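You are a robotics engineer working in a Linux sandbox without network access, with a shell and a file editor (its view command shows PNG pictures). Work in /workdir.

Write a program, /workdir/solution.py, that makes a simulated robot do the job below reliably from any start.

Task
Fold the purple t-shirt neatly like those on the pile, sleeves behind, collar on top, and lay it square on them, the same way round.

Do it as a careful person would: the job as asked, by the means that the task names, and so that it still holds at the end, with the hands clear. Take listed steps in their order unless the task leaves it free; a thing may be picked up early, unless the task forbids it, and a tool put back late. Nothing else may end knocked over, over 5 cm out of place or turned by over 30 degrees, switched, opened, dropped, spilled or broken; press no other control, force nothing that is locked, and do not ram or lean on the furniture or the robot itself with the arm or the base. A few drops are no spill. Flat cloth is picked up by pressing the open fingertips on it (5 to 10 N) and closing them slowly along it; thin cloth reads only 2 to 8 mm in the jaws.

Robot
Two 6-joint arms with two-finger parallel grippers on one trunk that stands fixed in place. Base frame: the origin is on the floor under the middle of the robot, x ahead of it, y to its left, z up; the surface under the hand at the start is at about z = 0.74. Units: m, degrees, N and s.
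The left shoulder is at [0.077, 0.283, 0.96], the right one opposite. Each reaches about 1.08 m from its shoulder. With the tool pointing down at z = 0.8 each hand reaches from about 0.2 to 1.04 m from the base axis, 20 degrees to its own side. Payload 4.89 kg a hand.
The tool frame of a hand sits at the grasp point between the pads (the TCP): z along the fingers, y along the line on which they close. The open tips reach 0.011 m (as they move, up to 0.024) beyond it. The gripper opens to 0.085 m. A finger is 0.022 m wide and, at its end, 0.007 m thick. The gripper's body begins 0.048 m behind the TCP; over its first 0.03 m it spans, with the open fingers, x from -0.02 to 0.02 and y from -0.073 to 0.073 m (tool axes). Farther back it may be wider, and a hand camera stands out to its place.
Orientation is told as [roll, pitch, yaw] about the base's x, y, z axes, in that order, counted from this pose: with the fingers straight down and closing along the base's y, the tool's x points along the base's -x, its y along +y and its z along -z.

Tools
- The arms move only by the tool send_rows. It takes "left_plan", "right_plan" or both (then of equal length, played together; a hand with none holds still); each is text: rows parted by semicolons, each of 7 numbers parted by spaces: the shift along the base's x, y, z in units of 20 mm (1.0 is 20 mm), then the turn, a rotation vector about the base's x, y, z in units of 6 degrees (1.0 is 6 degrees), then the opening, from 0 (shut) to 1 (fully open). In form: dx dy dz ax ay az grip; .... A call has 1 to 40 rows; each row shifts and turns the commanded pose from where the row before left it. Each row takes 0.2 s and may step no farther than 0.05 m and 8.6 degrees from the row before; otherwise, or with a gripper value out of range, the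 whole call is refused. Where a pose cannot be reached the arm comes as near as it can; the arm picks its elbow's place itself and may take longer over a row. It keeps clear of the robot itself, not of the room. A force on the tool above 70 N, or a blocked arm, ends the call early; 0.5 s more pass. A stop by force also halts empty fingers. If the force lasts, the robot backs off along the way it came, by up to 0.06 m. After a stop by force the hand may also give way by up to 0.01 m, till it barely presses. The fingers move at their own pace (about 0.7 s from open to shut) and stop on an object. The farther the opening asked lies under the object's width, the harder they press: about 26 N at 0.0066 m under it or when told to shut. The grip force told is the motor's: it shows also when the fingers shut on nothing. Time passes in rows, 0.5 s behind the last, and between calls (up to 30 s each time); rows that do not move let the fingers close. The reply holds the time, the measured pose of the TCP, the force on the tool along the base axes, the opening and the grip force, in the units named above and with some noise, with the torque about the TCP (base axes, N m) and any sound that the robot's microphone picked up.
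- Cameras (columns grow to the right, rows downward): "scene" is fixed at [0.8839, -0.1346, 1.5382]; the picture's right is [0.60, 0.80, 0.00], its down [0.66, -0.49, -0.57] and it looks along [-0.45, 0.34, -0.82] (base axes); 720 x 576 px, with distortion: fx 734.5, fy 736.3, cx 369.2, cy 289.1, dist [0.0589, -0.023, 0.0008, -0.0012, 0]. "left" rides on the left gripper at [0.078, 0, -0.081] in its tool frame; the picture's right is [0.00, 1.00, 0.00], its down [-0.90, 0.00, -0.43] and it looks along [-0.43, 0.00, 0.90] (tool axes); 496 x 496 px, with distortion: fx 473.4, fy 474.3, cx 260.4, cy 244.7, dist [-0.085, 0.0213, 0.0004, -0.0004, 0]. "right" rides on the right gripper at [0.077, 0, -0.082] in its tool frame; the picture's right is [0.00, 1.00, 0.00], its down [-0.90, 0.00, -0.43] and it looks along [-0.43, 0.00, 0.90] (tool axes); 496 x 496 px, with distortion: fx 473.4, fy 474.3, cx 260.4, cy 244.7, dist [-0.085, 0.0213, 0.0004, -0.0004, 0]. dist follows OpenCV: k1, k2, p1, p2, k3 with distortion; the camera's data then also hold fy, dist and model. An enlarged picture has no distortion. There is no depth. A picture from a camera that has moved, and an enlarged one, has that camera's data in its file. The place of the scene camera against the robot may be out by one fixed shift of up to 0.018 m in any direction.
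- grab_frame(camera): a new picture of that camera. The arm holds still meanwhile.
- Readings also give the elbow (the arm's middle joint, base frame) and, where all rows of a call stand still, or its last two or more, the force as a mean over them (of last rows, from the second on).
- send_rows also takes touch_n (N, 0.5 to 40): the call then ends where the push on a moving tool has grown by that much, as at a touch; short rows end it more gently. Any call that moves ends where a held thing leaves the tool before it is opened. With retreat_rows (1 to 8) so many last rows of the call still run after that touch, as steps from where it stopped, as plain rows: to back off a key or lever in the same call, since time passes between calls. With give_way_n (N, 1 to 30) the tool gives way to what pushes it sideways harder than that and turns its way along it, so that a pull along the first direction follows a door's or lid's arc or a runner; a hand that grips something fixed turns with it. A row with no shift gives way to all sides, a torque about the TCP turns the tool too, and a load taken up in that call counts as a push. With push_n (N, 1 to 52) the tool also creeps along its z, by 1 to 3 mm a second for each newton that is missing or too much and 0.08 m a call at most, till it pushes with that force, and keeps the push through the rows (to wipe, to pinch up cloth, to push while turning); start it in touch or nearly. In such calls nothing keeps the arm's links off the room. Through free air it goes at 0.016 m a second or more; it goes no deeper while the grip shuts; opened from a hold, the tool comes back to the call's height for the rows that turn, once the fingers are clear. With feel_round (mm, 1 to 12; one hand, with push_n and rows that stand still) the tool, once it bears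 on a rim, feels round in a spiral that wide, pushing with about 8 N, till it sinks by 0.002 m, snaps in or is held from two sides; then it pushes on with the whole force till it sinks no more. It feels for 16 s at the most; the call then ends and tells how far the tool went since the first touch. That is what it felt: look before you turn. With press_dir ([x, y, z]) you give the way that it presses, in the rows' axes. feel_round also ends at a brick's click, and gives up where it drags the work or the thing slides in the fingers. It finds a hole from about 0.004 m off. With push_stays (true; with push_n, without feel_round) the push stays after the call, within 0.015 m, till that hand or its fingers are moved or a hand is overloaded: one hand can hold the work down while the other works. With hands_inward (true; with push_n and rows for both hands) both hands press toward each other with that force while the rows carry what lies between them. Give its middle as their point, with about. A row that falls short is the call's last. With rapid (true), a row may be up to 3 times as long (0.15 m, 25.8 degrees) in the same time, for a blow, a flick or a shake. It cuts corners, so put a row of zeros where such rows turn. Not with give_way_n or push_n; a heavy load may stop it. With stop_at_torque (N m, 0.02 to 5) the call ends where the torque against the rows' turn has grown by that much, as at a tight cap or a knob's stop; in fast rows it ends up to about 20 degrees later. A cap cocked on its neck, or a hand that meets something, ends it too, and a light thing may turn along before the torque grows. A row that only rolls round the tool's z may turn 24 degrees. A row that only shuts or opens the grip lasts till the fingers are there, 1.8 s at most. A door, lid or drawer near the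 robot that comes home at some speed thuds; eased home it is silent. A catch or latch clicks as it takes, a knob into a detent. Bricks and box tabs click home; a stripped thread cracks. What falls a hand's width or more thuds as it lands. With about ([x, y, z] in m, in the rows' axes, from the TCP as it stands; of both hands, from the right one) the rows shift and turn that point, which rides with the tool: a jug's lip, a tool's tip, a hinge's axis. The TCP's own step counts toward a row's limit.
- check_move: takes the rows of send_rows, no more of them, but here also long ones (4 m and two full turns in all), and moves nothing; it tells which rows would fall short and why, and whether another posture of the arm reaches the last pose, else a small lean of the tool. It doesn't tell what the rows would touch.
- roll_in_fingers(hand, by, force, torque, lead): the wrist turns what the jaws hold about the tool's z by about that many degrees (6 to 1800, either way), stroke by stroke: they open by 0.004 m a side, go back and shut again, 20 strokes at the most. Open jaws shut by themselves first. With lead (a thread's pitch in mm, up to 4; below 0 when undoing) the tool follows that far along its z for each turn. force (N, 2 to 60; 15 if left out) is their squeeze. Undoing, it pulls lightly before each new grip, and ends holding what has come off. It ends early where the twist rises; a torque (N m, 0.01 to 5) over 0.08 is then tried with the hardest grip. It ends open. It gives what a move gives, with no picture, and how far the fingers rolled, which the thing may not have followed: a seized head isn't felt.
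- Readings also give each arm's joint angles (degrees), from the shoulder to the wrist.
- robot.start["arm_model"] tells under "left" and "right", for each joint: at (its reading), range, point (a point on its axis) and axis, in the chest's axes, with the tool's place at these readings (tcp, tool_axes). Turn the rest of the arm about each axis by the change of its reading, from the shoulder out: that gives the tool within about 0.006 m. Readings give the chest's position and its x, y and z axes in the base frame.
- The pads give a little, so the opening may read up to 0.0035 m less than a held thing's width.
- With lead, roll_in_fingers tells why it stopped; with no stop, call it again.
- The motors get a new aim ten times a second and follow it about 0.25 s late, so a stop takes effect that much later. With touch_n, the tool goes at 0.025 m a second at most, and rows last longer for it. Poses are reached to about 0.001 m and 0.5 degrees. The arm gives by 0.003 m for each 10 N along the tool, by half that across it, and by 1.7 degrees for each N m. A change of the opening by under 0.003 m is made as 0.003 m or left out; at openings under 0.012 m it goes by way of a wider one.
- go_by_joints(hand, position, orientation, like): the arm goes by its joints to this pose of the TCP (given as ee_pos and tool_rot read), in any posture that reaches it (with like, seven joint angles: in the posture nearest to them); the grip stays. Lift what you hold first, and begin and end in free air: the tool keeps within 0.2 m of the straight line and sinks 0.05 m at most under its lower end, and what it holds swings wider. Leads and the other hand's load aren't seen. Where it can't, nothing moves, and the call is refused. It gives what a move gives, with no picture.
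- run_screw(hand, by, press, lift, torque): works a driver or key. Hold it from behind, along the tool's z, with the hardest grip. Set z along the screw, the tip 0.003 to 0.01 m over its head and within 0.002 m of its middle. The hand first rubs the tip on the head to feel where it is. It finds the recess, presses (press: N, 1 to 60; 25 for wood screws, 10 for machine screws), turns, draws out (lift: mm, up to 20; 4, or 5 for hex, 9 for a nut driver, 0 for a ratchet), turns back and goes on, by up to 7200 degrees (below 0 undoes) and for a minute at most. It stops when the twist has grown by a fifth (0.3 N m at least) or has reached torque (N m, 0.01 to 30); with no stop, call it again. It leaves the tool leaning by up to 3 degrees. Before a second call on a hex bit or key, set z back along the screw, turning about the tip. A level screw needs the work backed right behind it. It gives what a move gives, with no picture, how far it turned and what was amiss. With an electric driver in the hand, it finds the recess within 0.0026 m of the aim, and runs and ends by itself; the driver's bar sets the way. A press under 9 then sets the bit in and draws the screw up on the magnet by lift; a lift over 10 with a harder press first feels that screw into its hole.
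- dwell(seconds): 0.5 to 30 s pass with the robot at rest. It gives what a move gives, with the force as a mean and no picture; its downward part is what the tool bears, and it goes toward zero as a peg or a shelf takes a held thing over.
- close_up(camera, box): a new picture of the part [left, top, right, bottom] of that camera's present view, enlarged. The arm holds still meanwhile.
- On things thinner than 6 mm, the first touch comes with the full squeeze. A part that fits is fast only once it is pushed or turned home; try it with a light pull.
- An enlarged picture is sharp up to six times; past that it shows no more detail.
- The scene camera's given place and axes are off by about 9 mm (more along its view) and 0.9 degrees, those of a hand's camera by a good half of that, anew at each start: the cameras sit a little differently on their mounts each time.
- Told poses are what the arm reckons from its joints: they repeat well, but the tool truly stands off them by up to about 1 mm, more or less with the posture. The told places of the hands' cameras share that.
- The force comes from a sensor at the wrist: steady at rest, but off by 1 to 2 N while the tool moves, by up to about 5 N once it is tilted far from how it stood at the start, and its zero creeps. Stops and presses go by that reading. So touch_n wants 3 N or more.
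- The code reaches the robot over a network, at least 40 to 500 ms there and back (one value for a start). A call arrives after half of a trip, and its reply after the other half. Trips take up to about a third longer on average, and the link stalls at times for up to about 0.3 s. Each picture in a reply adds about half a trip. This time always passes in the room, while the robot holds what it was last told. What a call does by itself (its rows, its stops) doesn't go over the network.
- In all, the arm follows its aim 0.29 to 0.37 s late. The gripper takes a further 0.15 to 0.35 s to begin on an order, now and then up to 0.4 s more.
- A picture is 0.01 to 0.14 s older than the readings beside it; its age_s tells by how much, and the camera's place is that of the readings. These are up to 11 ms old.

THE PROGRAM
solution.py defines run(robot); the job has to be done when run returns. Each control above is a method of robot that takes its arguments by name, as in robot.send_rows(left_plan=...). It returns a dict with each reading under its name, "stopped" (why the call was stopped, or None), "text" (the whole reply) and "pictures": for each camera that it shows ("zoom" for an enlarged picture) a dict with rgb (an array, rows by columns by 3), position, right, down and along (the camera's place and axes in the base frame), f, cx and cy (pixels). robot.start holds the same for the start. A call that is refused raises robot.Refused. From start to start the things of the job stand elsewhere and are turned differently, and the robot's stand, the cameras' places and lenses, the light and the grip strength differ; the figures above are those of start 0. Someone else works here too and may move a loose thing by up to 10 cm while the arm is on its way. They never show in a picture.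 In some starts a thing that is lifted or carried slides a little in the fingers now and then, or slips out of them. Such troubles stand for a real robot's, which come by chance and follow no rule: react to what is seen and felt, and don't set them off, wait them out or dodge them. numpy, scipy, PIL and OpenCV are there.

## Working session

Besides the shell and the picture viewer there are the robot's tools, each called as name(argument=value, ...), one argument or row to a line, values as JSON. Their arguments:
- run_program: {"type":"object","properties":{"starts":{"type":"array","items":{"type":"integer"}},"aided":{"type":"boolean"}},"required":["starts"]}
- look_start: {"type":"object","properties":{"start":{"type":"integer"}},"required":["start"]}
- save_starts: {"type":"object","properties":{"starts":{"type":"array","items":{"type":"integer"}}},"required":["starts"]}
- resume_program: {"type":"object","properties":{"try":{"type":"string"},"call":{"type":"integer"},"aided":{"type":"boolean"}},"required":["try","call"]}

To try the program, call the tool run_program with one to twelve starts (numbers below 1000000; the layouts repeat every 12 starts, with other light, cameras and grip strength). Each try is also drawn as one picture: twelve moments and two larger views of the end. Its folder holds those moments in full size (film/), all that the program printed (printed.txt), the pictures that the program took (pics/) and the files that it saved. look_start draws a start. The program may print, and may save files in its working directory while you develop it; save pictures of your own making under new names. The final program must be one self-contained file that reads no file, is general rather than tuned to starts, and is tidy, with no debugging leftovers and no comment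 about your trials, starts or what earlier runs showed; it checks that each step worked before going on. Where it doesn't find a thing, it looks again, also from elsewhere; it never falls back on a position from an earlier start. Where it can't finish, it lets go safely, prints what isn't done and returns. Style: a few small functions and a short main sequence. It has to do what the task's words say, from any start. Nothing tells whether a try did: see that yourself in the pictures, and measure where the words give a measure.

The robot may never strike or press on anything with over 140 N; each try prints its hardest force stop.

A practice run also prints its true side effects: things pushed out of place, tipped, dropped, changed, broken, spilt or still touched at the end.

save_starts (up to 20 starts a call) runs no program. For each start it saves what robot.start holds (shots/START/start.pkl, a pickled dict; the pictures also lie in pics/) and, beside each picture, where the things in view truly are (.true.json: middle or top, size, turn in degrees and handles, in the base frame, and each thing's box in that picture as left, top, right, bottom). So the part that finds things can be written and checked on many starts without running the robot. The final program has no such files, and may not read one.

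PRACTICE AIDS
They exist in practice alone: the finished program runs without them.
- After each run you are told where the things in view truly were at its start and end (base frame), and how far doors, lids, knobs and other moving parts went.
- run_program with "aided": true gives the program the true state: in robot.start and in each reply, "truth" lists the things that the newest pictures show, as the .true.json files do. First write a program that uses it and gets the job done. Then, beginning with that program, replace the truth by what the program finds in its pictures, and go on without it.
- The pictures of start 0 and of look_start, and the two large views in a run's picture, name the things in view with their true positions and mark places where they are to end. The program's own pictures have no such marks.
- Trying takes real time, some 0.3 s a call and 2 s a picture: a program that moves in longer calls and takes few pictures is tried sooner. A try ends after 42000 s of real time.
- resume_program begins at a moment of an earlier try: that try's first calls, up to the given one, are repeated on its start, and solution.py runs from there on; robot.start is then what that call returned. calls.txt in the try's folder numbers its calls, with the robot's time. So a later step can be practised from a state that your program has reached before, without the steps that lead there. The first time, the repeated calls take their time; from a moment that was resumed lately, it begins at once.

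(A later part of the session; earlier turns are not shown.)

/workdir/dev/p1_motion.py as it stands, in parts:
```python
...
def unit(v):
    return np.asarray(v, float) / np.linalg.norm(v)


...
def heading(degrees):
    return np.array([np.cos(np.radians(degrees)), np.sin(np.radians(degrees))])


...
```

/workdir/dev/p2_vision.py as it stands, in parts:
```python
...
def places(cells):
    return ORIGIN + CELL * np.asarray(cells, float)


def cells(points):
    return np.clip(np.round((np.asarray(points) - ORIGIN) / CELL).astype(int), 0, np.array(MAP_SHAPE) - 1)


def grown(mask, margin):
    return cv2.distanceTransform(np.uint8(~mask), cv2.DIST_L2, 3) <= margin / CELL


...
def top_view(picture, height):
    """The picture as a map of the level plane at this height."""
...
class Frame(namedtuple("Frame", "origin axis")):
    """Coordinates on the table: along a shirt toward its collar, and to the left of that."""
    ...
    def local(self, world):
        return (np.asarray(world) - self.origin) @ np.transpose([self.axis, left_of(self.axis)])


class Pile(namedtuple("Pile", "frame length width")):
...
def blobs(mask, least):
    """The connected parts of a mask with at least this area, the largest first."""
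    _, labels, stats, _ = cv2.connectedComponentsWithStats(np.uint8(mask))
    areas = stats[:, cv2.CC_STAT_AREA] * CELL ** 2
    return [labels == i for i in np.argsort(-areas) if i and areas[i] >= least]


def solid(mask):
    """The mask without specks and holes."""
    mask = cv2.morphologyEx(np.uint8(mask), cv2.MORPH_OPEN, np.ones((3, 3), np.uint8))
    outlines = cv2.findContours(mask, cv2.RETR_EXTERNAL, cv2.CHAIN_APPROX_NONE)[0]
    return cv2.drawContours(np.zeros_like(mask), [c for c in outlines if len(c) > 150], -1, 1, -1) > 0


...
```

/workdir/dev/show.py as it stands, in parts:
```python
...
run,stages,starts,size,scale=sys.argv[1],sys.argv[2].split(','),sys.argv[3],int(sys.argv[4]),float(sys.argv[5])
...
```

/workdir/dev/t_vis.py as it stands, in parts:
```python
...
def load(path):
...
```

View /tmp/a.png

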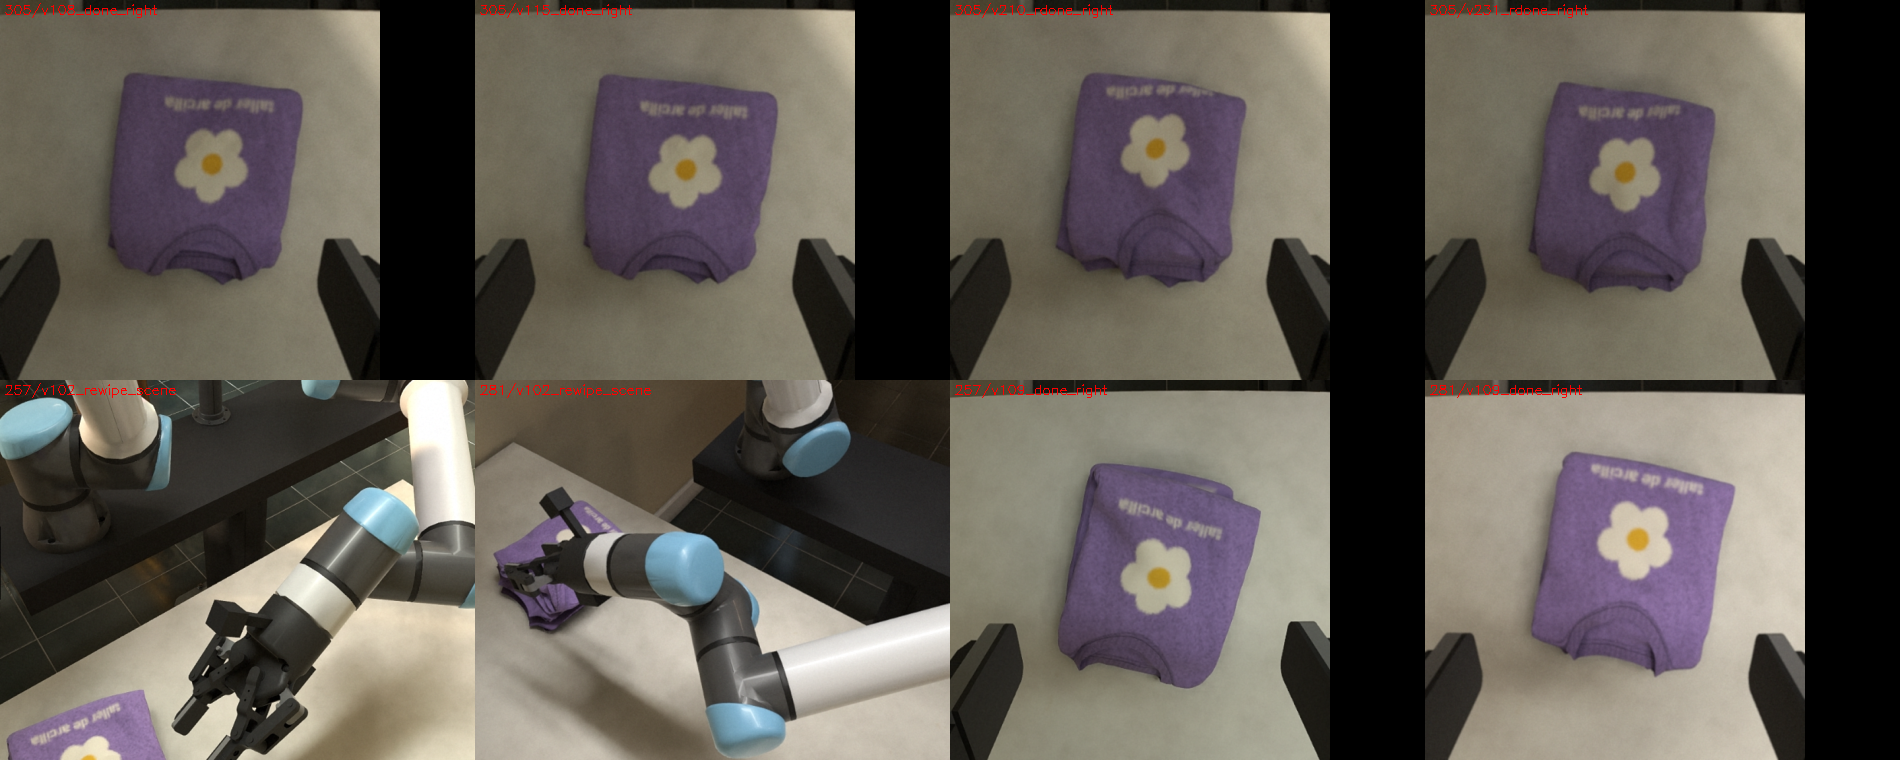

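```bash
cd /workdir/dev; python3 - <<'EOF'
import subprocess,shutil
i=0
for k,sts in [('301','spread1,side1,side-1,hem'),('308','rspread6,rside1,rside-1,rhem'),('310','spread3,side1,side-1,hem')]:
    subprocess.run(['python3','show.py','032',sts,k,'540','0.65']); shutil.copy('/tmp/a.png',f'/tmp/h{i}.png'); i+=1
import cv2,numpy as np
cv2.imwrite('/tmp/a.png',np.vstack([cv2.imread(f'/tmp/h{j}.png') for j in range(3)]))
EOF
grep -h "^## side" ../runs/032_start{301,308,310}/log.txt | cut -c1-150
```

```text
## side 1 0 [0.021 0.156] [0.274 0.186] [0.919 0.165] [0.665 0.153] Frame(origin=([0.937, 0.198]), axis=([-0.993, -0.116 ]))
## side -1 20 [0.021 0.149] [0.314 0.208] [0.909 0.243] [0.624 0.165] Frame(origin=([0.937, 0.198]), axis=([-0.993, -0.116 ]))
## side 1 0 [0.019 0.152] [0.301 0.180] [0.908 0.129] [0.627 0.146 ] Frame(origin=([0.928 , 0.163]), axis=([-0.999, 0.003]))
## side -1 20 [0.021 0.147] [0.295 0.201] [0.907 0.213] [0.632 0.175] Frame(origin=([0.928 , 0.163]), axis=([-0.999, 0.003]))
## side 1 0 [0.015 0.156] [0.292 0.184] [0.789 0.022] [0.512 0.014] Frame(origin=([0.802, 0.054]), axis=([-0.996, -0.086]))
## side -1 0 [0.018 0.153] [0.295 0.222] [0.780 0.095] [0.509 0.018] Frame(origin=([0.802, 0.054]), axis=([-0.996, -0.086]))
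## side 1 0 [0.020 0.163] [0.274 0.161] [0.809 0.005] [ 0.556 -0.018] Frame(origin=([0.828, 0.029]), axis=([-0.999, -0.038]))
## side -1 0 [0.015 0.148] [0.283 0.203] [0.810 0.078] [0.545 0.028] Frame(origin=([0.828, 0.029]), axis=([-0.999, -0.038]))
## side 1 0 [0.017 0.159 ] [0.317 0.218] [0.801 0.026] [0.500 0.061] Frame(origin=([0.818, 0.054]), axis=([-0.999, -0.038]))
## side -1 0 [0.017 0.150] [0.338 0.197] [0.799 0.100] [0.479 0.055] Frame(origin=([0.818, 0.054]), axis=([-0.999, -0.038]))
## side 1 0 [0.020 0.141] [0.327 0.226] [0.828 0.009] [0.520 0.080 ] Frame(origin=([0.848 , 0.055]), axis=([-0.999, -0.002]))
## side -1 0 [0.020 0.134] [0.296 0.187] [0.827 0.117] [0.551 0.079] Frame(origin=([0.848 , 0.055]), axis=([-0.999, -0.002]))
## side 1 0 [0.020 0.159 ] [0.303 0.187] [0.816 0.025] [0.533 0.049] Frame(origin=([0.837, 0.052]), axis=([-0.999, 0.027]))
## side -1 0 [0.014 0.148] [0.338 0.188] [0.823 0.101] [0.499 0.086] Frame(origin=([0.837, 0.052]), axis=([-0.999, 0.027]))
```

View /tmp/a.png

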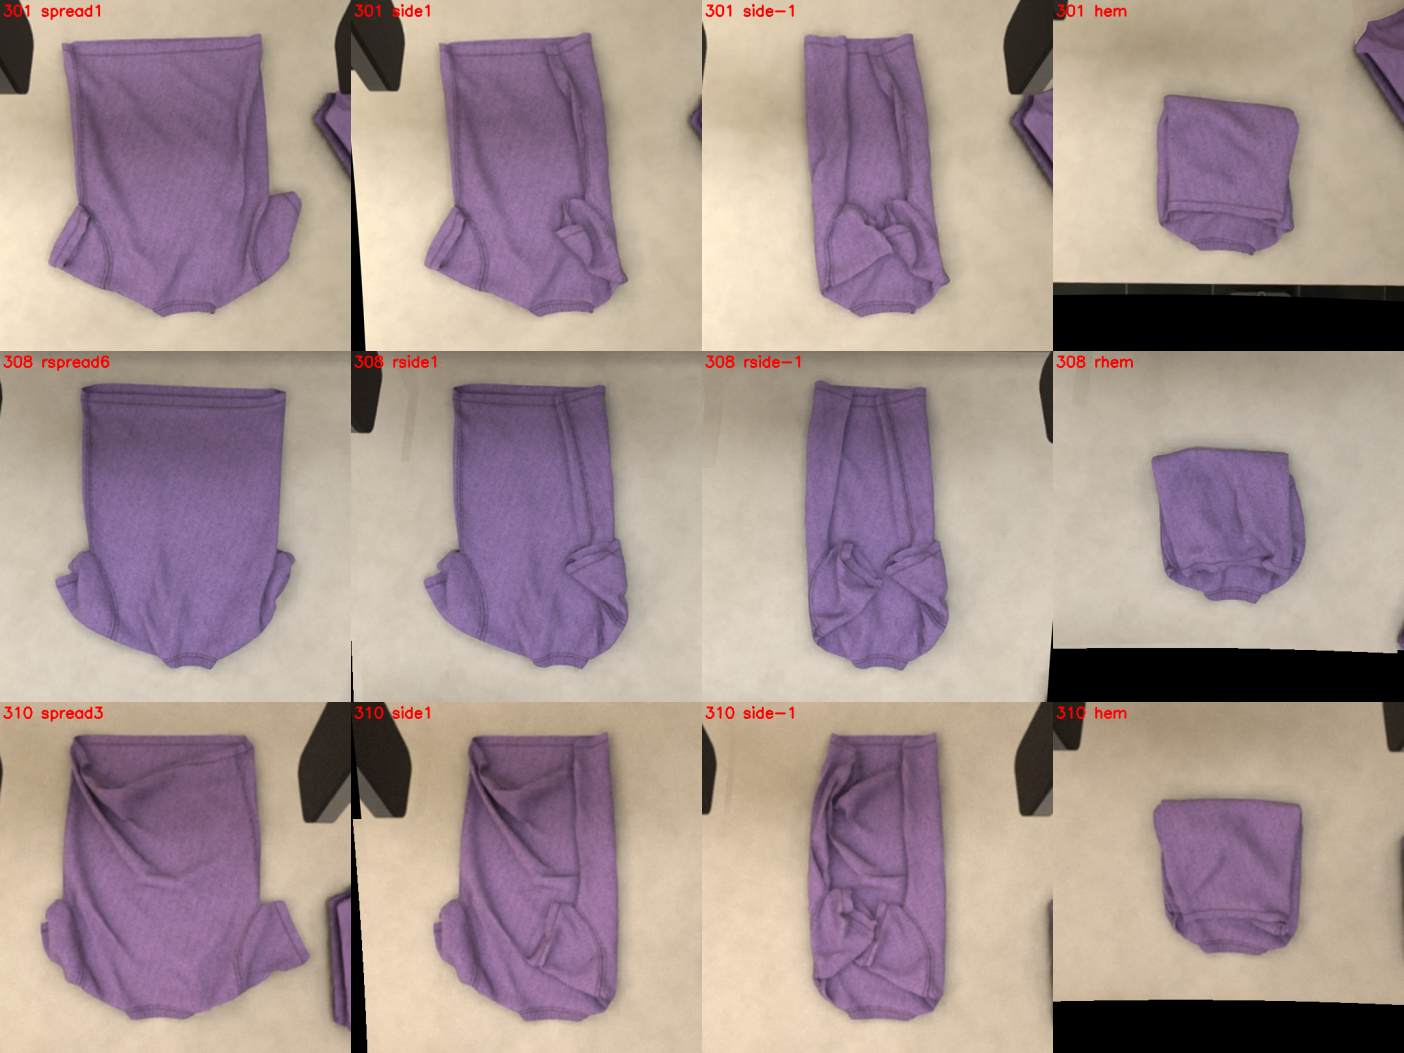

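```bash
cd /workdir/dev; cat > t_side.py <<'EOF'
import re,glob,sys,numpy as np
rows=[]
for run in sys.argv[1].split(','):
  for d in sorted(glob.glob(f'/workdir/runs/{run}_start*')):
    ls=[l for l in open(d+'/log.txt') if l.startswith('##')]
    for i,l in enumerate(ls):
        if l.startswith('## side 1 '):
            try:
                g=lambda l:[[float(x) for x in b.replace(',',' ').split()] for b in re.findall(r'\[([^\[\]]*)\]',l)]
                blk=[x for x in ls[i:i+7] if not x.startswith('## missed')]
                a,b=g(blk[0]),g(blk[1]); assert blk[1].startswith('## side -1') and blk[2].startswith('## measure')
                m=g(blk[2]); f=g(blk[4]) if blk[4].startswith('## measure') else [[0,0,0],[0,0]]
                lie=ls[i-1].split('[')[1].split(']')[0].split()
                rows.append((d[-3:],*a[1],*b[1],m[0][1],f[0][1],f[1][1],float(lie[0]),float(lie[1])))
            except Exception as e: pass
rows.sort(key=lambda r:r[1])
for r in rows: print(r[0],'first %.3f %.3f second %.3f %.3f strip %.3f folded %.3f collar %.3f fit %.3f span %.3f'%r[1:], '<<<' if max(r[5:7])>0.193 else '')
EOF
python3 t_side.py 022,023,029,031,032
```

```text
235 first 0.245 0.192 second 0.299 0.241 strip 0.205 folded 0.211 collar -0.017 fit 0.938 span 0.291 <<<
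232 first 0.255 0.191 second 0.287 0.201 strip 0.193 folded 0.202 collar 0.007 fit 0.905 span 0.313 <<<
231 first 0.259 0.199 second 0.281 0.208 strip 0.185 folded 0.190 collar 0.001 fit 0.909 span 0.297 
228 first 0.264 0.206 second 0.253 0.201 strip 0.177 folded 0.185 collar 0.006 fit 0.927 span 0.302 
242 first 0.273 0.191 second 0.273 0.191 strip 0.181 folded 0.181 collar 0.004 fit 0.933 span 0.306 
244 first 0.273 0.184 second 0.294 0.225 strip 0.180 folded 0.183 collar 0.007 fit 0.935 span 0.318 
249 first 0.273 0.189 second 0.296 0.194 strip 0.176 folded 0.180 collar -0.001 fit 0.920 span 0.294 
251 first 0.273 0.181 second 0.293 0.217 strip 0.181 folded 0.184 collar 0.008 fit 0.918 span 0.316 
254 first 0.273 0.184 second 0.302 0.236 strip 0.177 folded 0.181 collar 0.006 fit 0.916 span 0.270 
257 first 0.273 0.196 second 0.328 0.218 strip 0.177 folded 0.180 collar 0.011 fit 0.931 span 0.306 
261 first 0.273 0.192 second 0.330 0.180 strip 0.175 folded 0.181 collar 0.001 fit 0.922 span 0.300 
263 first 0.273 0.197 second 0.274 0.190 strip 0.179 folded 0.182 collar 0.004 fit 0.927 span 0.302 
291 first 0.273 0.202 second 0.275 0.210 strip 0.177 folded 0.183 collar 0.005 fit 0.929 span 0.314 
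292 first 0.273 0.182 second 0.331 0.212 strip 0.175 folded 0.178 collar 0.010 fit 0.914 span 0.310 
302 first 0.273 0.189 second 0.274 0.203 strip 0.180 folded 0.183 collar 0.007 fit 0.920 span 0.303 
303 first 0.273 0.197 second 0.274 0.189 strip 0.176 folded 0.181 collar -0.003 fit 0.920 span 0.295 
309 first 0.273 0.196 second 0.273 0.194 strip 0.175 folded 0.178 collar 0.001 fit 0.927 span 0.291 
240 first 0.274 0.166 second 0.330 0.191 strip 0.193 folded 0.192 collar 0.000 fit 0.887 span 0.303 
246 first 0.274 0.205 second 0.273 0.184 strip 0.172 folded 0.177 collar 0.008 fit 0.907 span 0.288 
247 first 0.274 0.195 second 0.284 0.214 strip 0.186 folded 0.191 collar 0.009 fit 0.924 span 0.316 
248 first 0.274 0.188 second 0.328 0.169 strip 0.170 folded 0.175 collar 0.005 fit 0.900 span 0.308 
252 first 0.274 0.210 second 0.273 0.189 strip 0.180 folded 0.181 collar -0.001 fit 0.921 span 0.304 
288 first 0.274 0.203 second 0.306 0.176 strip 0.172 folded 0.177 collar 0.005 fit 0.924 span 0.303 
299 first 0.274 0.201 second 0.300 0.233 strip 0.181 folded 0.187 collar 0.007 fit 0.917 span 0.282 
301 first 0.274 0.186 second 0.314 0.208 strip 0.187 folded 0.208 collar 0.009 fit 0.908 span 0.304 <<<
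302 first 0.274 0.192 second 0.294 0.219 strip 0.180 folded 0.184 collar -0.000 fit 0.934 span 0.300 
304 first 0.274 0.206 second 0.318 0.180 strip 0.174 folded 0.176 collar -0.004 fit 0.931 span 0.272 
308 first 0.274 0.161 second 0.283 0.203 strip 0.205 folded 0.217 collar 0.007 fit 0.881 span 0.312 <<<
259 first 0.276 0.194 second 0.280 0.212 strip 0.188 folded 0.193 collar 0.003 fit 0.906 span 0.280 
297 first 0.276 0.171 second 0.295 0.230 strip 0.188 folded 0.195 collar 0.010 fit 0.917 span 0.317 <<<
245 first 0.278 0.210 second 0.338 0.196 strip 0.183 folded 0.188 collar 0.004 fit 0.926 span 0.308 
300 first 0.278 0.200 second 0.313 0.177 strip 0.181 folded 0.186 collar 0.008 fit 0.909 span 0.289 
243 first 0.279 0.205 second 0.283 0.155 strip 0.185 folded 0.198 collar -0.001 fit 0.878 span 0.283 <<<
307 first 0.279 0.210 second 0.310 0.183 strip 0.181 folded 0.183 collar 0.001 fit 0.924 span 0.315 
233 first 0.280 0.189 second 0.323 0.198 strip 0.184 folded 0.187 collar 0.012 fit 0.908 span 0.308 
309 first 0.280 0.193 second 0.273 0.201 strip 0.177 folded 0.178 collar 0.006 fit 0.925 span 0.319 
230 first 0.281 0.183 second 0.330 0.191 strip 0.172 folded 0.174 collar 0.000 fit 0.906 span 0.272 
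234 first 0.281 0.207 second 0.326 0.179 strip 0.177 folded 0.183 collar -0.003 fit 0.925 span 0.286 
238 first 0.281 0.189 second 0.277 0.202 strip 0.179 folded 0.184 collar -0.001 fit 0.927 span 0.299 
239 first 0.281 0.189 second 0.259 0.196 strip 0.173 folded 0.175 collar 0.005 fit 0.907 span 0.290 
306 first 0.281 0.205 second 0.332 0.172 strip 0.171 folded 0.174 collar -0.003 fit 0.911 span 0.313 
298 first 0.282 0.202 second 0.273 0.196 strip 0.178 folded 0.181 collar 0.004 fit 0.920 span 0.296 
311 first 0.282 0.195 second 0.300 0.227 strip 0.195 folded 0.000 collar 0.000 fit 0.922 span 0.284 <<<
305 first 0.288 0.182 second 0.298 0.230 strip 0.186 folded 0.192 collar 0.007 fit 0.929 span 0.319 
311 first 0.288 0.211 second 0.316 0.185 strip 0.172 folded 0.174 collar 0.005 fit 0.935 span 0.277 
281 first 0.291 0.190 second 0.299 0.235 strip 0.178 folded 0.181 collar 0.005 fit 0.926 span 0.277 
289 first 0.291 0.180 second 0.305 0.186 strip 0.168 folded 0.177 collar 0.005 fit 0.904 span 0.297 
308 first 0.292 0.184 second 0.295 0.222 strip 0.182 folded 0.185 collar 0.008 fit 0.927 span 0.313 
296 first 0.295 0.191 second 0.273 0.191 strip 0.175 folded 0.176 collar 0.006 fit 0.923 span 0.289 
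306 first 0.297 0.200 second 0.274 0.180 strip 0.181 folded 0.183 collar -0.005 fit 0.905 span 0.305 
294 first 0.300 0.211 second 0.273 0.180 strip 0.185 folded 0.186 collar -0.004 fit 0.899 span 0.303 
229 first 0.301 0.183 second 0.272 0.200 strip 0.191 folded 0.195 collar 0.015 fit 0.892 span 0.272 <<<
236 first 0.301 0.185 second 0.271 0.210 strip 0.189 folded 0.194 collar 0.010 fit 0.928 span 0.295 <<<
301 first 0.301 0.180 second 0.295 0.201 strip 0.178 folded 0.184 collar 0.009 fit 0.937 span 0.290 
310 first 0.303 0.187 second 0.338 0.188 strip 0.177 folded 0.182 collar 0.003 fit 0.923 span 0.301 
295 first 0.312 0.169 second 0.274 0.192 strip 0.178 folded 0.183 collar 0.003 fit 0.901 span 0.312 
304 first 0.316 0.184 second 0.293 0.181 strip 0.186 folded 0.188 collar 0.012 fit 0.913 span 0.313 
308 first 0.317 0.218 second 0.338 0.197 strip 0.189 folded 0.196 collar 0.007 fit 0.924 span 0.306 <<<
265 first 0.319 0.176 second 0.298 0.170 strip 0.181 folded 0.185 collar 0.007 fit 0.922 span 0.282 
307 first 0.321 0.242 second 0.298 0.186 strip 0.178 folded 0.178 collar 0.004 fit 0.920 span 0.276 
310 first 0.327 0.226 second 0.296 0.187 strip 0.205 folded 0.218 collar 0.027 fit 0.919 span 0.265 <<<
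255 first 0.329 0.156 second 0.310 0.176 strip 0.172 folded 0.178 collar 0.002 fit 0.885 span 0.281 
300 first 0.330 0.169 second 0.282 0.203 strip 0.184 folded 0.187 collar 0.014 fit 0.919 span 0.291 
303 first 0.332 0.175 second 0.273 0.209 strip 0.167 folded 0.170 collar 0.004 fit 0.943 span 0.296 
305 first 0.340 0.215 second 0.282 0.185 strip 0.179 folded 0.183 collar -0.011 fit 0.892 span 0.318 
```

```bash
cd /workdir/dev; cat > t_neck.py <<'EOF'
exec(open('/workdir/dev/t_vis.py').read()); import re,pickle
S=[]
for d in [d for r in sys.argv[1].split(',') for d in sorted(glob.glob(f'/workdir/runs/{r}_start*'))]:
    k=d[-3:]; L=open(d+'/log.txt').read()
    n=[float(x) for x in re.findall(r'-?\d+\.\d*',[l for l in L.split('\n') if l.startswith('## table')][0])]
    pile=Pile(Frame(np.array(n[:2]),unit(n[2:4])),n[4],n[5])
    T=max((t for f in glob.glob(d+'/v0??_init_*.json') for t in (json.load(open(f)).get('truth') or []) if t['name']=='folded purple t-shirt'),key=lambda t:t['centre'][2]); F=Frame(np.array(T['centre'][:2]),heading(T['yaw']+90))
    for st in ('done','rdone'):
        fs=sorted(glob.glob(d+f'/v???_{st}_right.png'))
        if not fs: continue
        P=load(fs[-1][:-4]); B=[t for t in P['truth'] if t['name']=='purple t-shirt'][0]
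        v=top_view(P,n[6]+0.02); c=cells(pile.frame.origin); sl=np.s_[c[0]-200:c[0]+200,c[1]-200:c[1]+200]
        S.append((k+st[0],v.rgb[sl].copy(),v.purple[sl].copy(),pile,c-200,F.local(B['neck'][:2]),F.local(B['centre'][:2]),pile.frame.local(B['neck'][:2])))
pickle.dump([(s[0],s[1],s[2],np.array(s[3].frame),s[3].length,s[3].width,*s[4:]) for s in S],open('/tmp/neck.pkl','wb'))
print(len(S))
EOF
python3 t_neck.py 022,023,029,031,032
cat > t_neck2.py <<'EOF'
exec(open('/workdir/dev/t_vis.py').read()); import pickle
E=[];ims=[]
for k,rgb,purple,fr,ln,wd,c0,neck,mid,neck2 in pickle.load(open('/tmp/neck.pkl','rb')):
    frame=Frame(*fr); cloth=max(blobs(solid(purple),0.001),key=lambda b:b.sum())
    grey=cv2.GaussianBlur(np.log(np.float32(rgb).mean(axis=2)+6),(0,0),1)
    seams=cv2.morphologyEx(grey,cv2.MORPH_BLACKHAT,np.ones((7,7),np.uint8))
    inner=cloth&~grown(~cloth,0.008)
    loc=frame.local(places(np.argwhere(inner)+c0)); w=seams[inner]
    band=(loc[:,0]>0.045)&(abs(loc[:,1])<0.075); loc,w=loc[band],w[band]
    strong=w>np.percentile(w,88); e1=np.median(loc[strong,1]); e2=np.percentile(loc[strong,1],[15,85]).mean()
    # arc vote
    best=max(((np.mean(w[abs(np.hypot((loc[:,0]-a)/1.0,loc[:,1]-b)-0.047)<0.008].clip(0,0.08))-np.mean(w[np.hypot(loc[:,0]-a,loc[:,1]-b)>0.06].clip(0,0.08)),b) for a in (0.095,0.105,0.115) for b in np.arange(-0.045,0.046,0.003)))[1]
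    E.append(1000*np.array([neck2[1],e1,e2,best,mid[1]])); print(k,E[-1].round(), '<<' if abs(e2-neck2[1])>0.008 else '')
E=np.array(E); print((E[:,1:4]-E[:,:1]).mean(0),(E[:,1:4]-E[:,:1]).std(0))
EOF
python3 t_neck2.py
```

```text
61
228d [-15.  28.  -0.  -9.   3.] <<
229d [-14.  23.  -5.  45. -10.] <<
230d [-9. 35. 27. 24.  1.] <<
231d [-2. 36. 14. 12.  6.] <<
232d [-9. 30. 18.  9.  2.] <<
233d [-10.  32.   9.   6.   6.] <<
234d [-1. 33. 14. 15.  3.] <<
236d [-17.  12.   1.   3.  -1.] <<
238d [ 4. 29. 12. 12.  3.] 
239d [-9. 21. -7.  0. 14.] 
240d [-0.  5.  3.  6. -6.] 
242d [-3.  2. -0.  6.  2.] 
243d [ 2. 10.  2.  3.  7.] 
244d [-9.  4. -3.  0. -6.] 
245d [-3. 24.  7. 45. -3.] <<
246d [-7.  7. -8. -3.  9.] 
247d [-17.  10.  -2.  -3.  -6.] <<
248d [-5. 11. -2. -3. -1.] 
249d [-11.   4.   2.   3.   3.] <<
251d [-12.  29.  16.   6.   1.] <<
252d [ 2. -0.  3.  3. 11.] 
254d [-10. -12.  -7.   0.  -7.] 
255d [ 4.  5.  2.  9. -4.] 
257d [-15.  -4.  -5.  -9.   9.] <<
259d [-7.  4. -2.  0. -3.] 
261d [-7.  5. -3. -3.  0.] 
263d [-7. -4. -3.  3.  1.] 
265d [-11. -16. -10.  -9.  -6.] 
281d [ 7.  5. 10.  9.  7.] 
288d [-1.  0. -2. -3.  4.] 
289d [-10.  21.  -4.  27.  -3.] 
291d [ 3. 27.  5.  3. -2.] 
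292d [-2. 17. -0.  0. -5.] 
294d [-0. 13. -3.  0.  5.] 
295d [ 5.  6. -6. -9. -1.] <<
296d [-0. -7.  1.  6.  1.] 
297d [-1. 28.  8.  9. -4.] <<
298d [-5.  8. -5. -6.  2.] 
299d [-4.  5.  1.  3. -8.] 
300d [-6. 20. -3. -6.  1.] 
300r [-22.   9.  -9.  -6.  -5.] <<
301d [ -9.   7.   3.   9. -12.] <<
301r [-11.  -8. -15. -12.  -7.] 
302d [-1.  2. -5. -6. -6.] 
302r [-1.  3.  0. -9.  3.] 
303d [ 6. 12.  4.  6.  2.] 
303r [  0. -13. -10.  -6.  -5.] <<
304d [-8. -2. -4.  0.  5.] 
304r [ 2.  3.  8. 12. -2.] 
305d [ 9. 17. 17. 18.  2.] 
305r [36. 25. 24. 21. 10.] <<
306d [ 6. 14.  6. 12.  1.] 
306r [ 2. 11.  4.  0. -6.] 
307d [-0. 19.  6.  9. -0.] 
307r [ -2. -12.  -2.  -3.   4.] 
308d [-7. 10.  3.  0. -4.] <<
308r [-6. 17.  6. 12. -4.] <<
309d [-3. -1. -2. -6. -1.] 
309r [4. 2. 2. 3. 2.] 
310d [ -5. -10. -11. -12.  -2.] 
311d [ -8.  -4.  -9. -15.   1.] 
[13.64752274  5.24846917  7.52197697] [14.8773179   8.84110952 12.69820996]
```

```bash
cd /workdir/dev; cat build.sh; cat ed.py; wc -l p1_motion.py p2_vision.py p3_task.py; cat p1_motion.py
```

```text
#!/bin/sh
# build.sh [extra dev files...]
cd /workdir/dev
{ cat p1_motion.py; printf '\n\n'; cat p2_vision.py p3_task.py; for f in "$@"; do cat $f; done; } > ../solution.py
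python3 -m py_compile ../solution.py; rm -rf ../__pycache__
def sub(f,a,b,n=1):
    s=open(f).read(); assert s.count(a)>=1,(f,a); open(f,'w').write(s.replace(a,b,n))
def between(f,a,b,new):
    s=open(f).read(); i=s.index(a); j=s.index(b,i) if b else len(s); open(f,'w').write(s[:i]+new+s[j:])
P1,P2,P3='p1_motion.py','p2_vision.py','p3_task.py'
  152 p1_motion.py
  291 p2_vision.py
  642 p3_task.py
 1085 total
"""Spread the loose purple t-shirt, fold it like those on the pile and lay it on them."""
import itertools
from collections import namedtuple
from contextlib import suppress

import cv2
import numpy as np
from scipy.ndimage import gaussian_filter1d, maximum_filter1d
from scipy.optimize import least_squares
from scipy.spatial.transform import Rotation

HANDS = ("left", "right")
SIDE = {"left": 1, "right": -1}
SHOULDER = {hand: np.array([0.06, 0.42 * SIDE[hand], 0.96]) for hand in HANDS}
UP = np.array([0.0, 0.0, 1.0])
TABLE = 0.74
TIPS = 0.024        # how far nearly shut fingertips reach beyond the TCP
STROKE = 0.085      # opening of the jaws at grip 1
REACH = 0.805       # longest distance from shoulder to wrist that is asked of an arm
TRIES = 4           # of the whole job
ROUNDS = 22         # of looking at the loose shirt and draping it, over all tries


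class Mishap(Exception):
    """A step did not have the effect that it should have."""


def unit(v):
    return np.asarray(v, float) / np.linalg.norm(v)


def left_of(v):
    return np.array([-v[1], v[0]])


def bearing(v):
    return np.degrees(np.arctan2(v[1], v[0]))


def heading(degrees):
    return np.array([np.cos(np.radians(degrees)), np.sin(np.radians(degrees))])


# ------------------------------------------------------------------ arms

def pose(xy, z, yaw, grip, tilt=(0, 0)):
    """Pose of the fingertips. They lean from straight down toward `tilt`, by its length in degrees."""
    return np.array([xy[0], xy[1], z, yaw, tilt[0], tilt[1], grip], float)


def turn_of(p):
    return Rotation.from_rotvec([p[5], -p[4], 0], degrees=True) * Rotation.from_euler("z", p[3], degrees=True)


def tcp_of(p):
    return p[:3] + turn_of(p).apply(TIPS * UP)


def raised(p, by):
    return p + [0, 0, by, 0, 0, 0, 0]


def shifted(p, by):
    return p + [*by, 0, 0, 0, 0, 0]


def gripping(p, grip):
    return np.append(p[:6], grip)


def arm_span(hand, p):
    """Distance from the shoulder to the first wrist joint at this pose."""
    fingers = turn_of(p).apply(-UP)
    wrist = tcp_of(p) - 0.242 * fingers - SHOULDER[hand]
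    offset = np.degrees(np.arcsin(min(1.0, 0.134 / np.linalg.norm(wrist[:2]))))
    normal = np.append(left_of(heading(bearing(wrist) + SIDE[hand] * offset)), 0)
    wrist -= 0.1 * unit(np.cross(fingers, normal))
    return np.linalg.norm(wrist - normal * (wrist @ normal))


def leaned(hand, p):
    """The pose with the fingers leaning outward as little as it takes to reach it, else the nearest one."""
    p, outward = p.copy(), unit(p[:2] - SHOULDER[hand][:2])
    while arm_span(hand, p) > REACH:
        lean = p[4:6] @ outward
        p += [0, 0, 0, 0, *outward, 0] if lean < 58 else [*-0.001 * outward, 0, 0, 0, 0, 0]
        p[2] = max(p[2], TABLE + 0.0016 * (lean - 40))      # keeps the hand's camera off the table
    return p


class Arms:
    """Moves the hands through poses and keeps the latest readings."""

    def __init__(self, robot):
        self.robot, self.readings = robot, dict(robot.start)
        self.grip = dict.fromkeys(HANDS, 1.0)

    def at(self, hand):
        turn = Rotation.from_euler("xyz", self.readings[hand + "_tool_rot"], degrees=True)
        fingers = turn.apply(-UP)
        place = self.readings[hand + "_ee_pos"] + TIPS * fingers
        tilt = fingers[:2] * np.degrees(1 / np.sinc(np.arccos(min(1.0, -fingers[2])) / np.pi))
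        p = pose(place, place[2], 0, self.grip[hand], tilt)
        p[3] = (turn_of(p).inv() * turn).as_rotvec(degrees=True)[2]
        return p

    def holds(self, hand):
        return self.grip[hand] == 0 and self.readings[hand + "_gripper_width"] > 0.0008

    def can(self, paths):
        """Whether the hands can go through these poses together without the robot meeting itself."""
        plans = {hand + "_plan": self.plan([self.at(hand)] + [leaned(hand, p) for p in path]) for hand, path in paths.items()}
        with suppress(self.robot.Refused):
            return "fall short" not in self.robot.check_move(**plans)["text"]
        return False

    def move(self, paths, step=0.046, **options):
        """Take the hands together through their lists of poses, each leg in one row or more."""
        rows = {hand: [self.at(hand)] for hand in paths}
        for leg in zip(*paths.values()):
            legs = {hand: (rows[hand][-1], goal) for hand, goal in zip(paths, leg)}
            count = max(1, *(int(np.ceil(np.linalg.norm(b[:3] - a[:3]) / step)) for a, b in legs.values()))
            for count in range(count, count + 80):
                part = {hand: [leaned(hand, p) for p in np.linspace(a, b, count + 1)[1:]]
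                        for hand, (a, b) in legs.items()}
                if all(np.linalg.norm(np.diff([rows[hand][-1]] + part[hand], axis=0)[:, 3:6], axis=1).max() < 8.2
                       for hand in paths):
                    break
            for hand in paths:
                rows[hand] += part[hand]
        for first in range(0, len(rows[hand]) - 1, 40):
            plans = {hand + "_plan": self.plan(rows[hand][first:first + 41]) for hand in paths}
            try:
                self.readings.update(self.robot.send_rows(**plans, **options))
            except self.robot.Refused as refusal:
                raise Mishap(refusal) from refusal
            self.grip.update({hand: rows[hand][first:first + 41][-1][6] for hand in paths})
            stopped = self.readings["stopped"]
            if stopped and "as much as was asked" in stopped:
                return
            if stopped:
                raise Mishap(stopped)
        if any(np.linalg.norm(self.at(hand)[:3] - rows[hand][-1][:3]) > 0.03 for hand in paths):
            raise Mishap("a hand fell short of its goal")

    @staticmethod
    def plan(poses):
        rows = [[*(tcp_of(b) - tcp_of(a)) / 0.02, *(turn_of(b) * turn_of(a).inv()).as_rotvec(degrees=True) / 6, b[6]]
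                for a, b in zip(poses, poses[1:])]
        return "; ".join(" ".join(f"{v:.4f}" for v in row) for row in rows)
```

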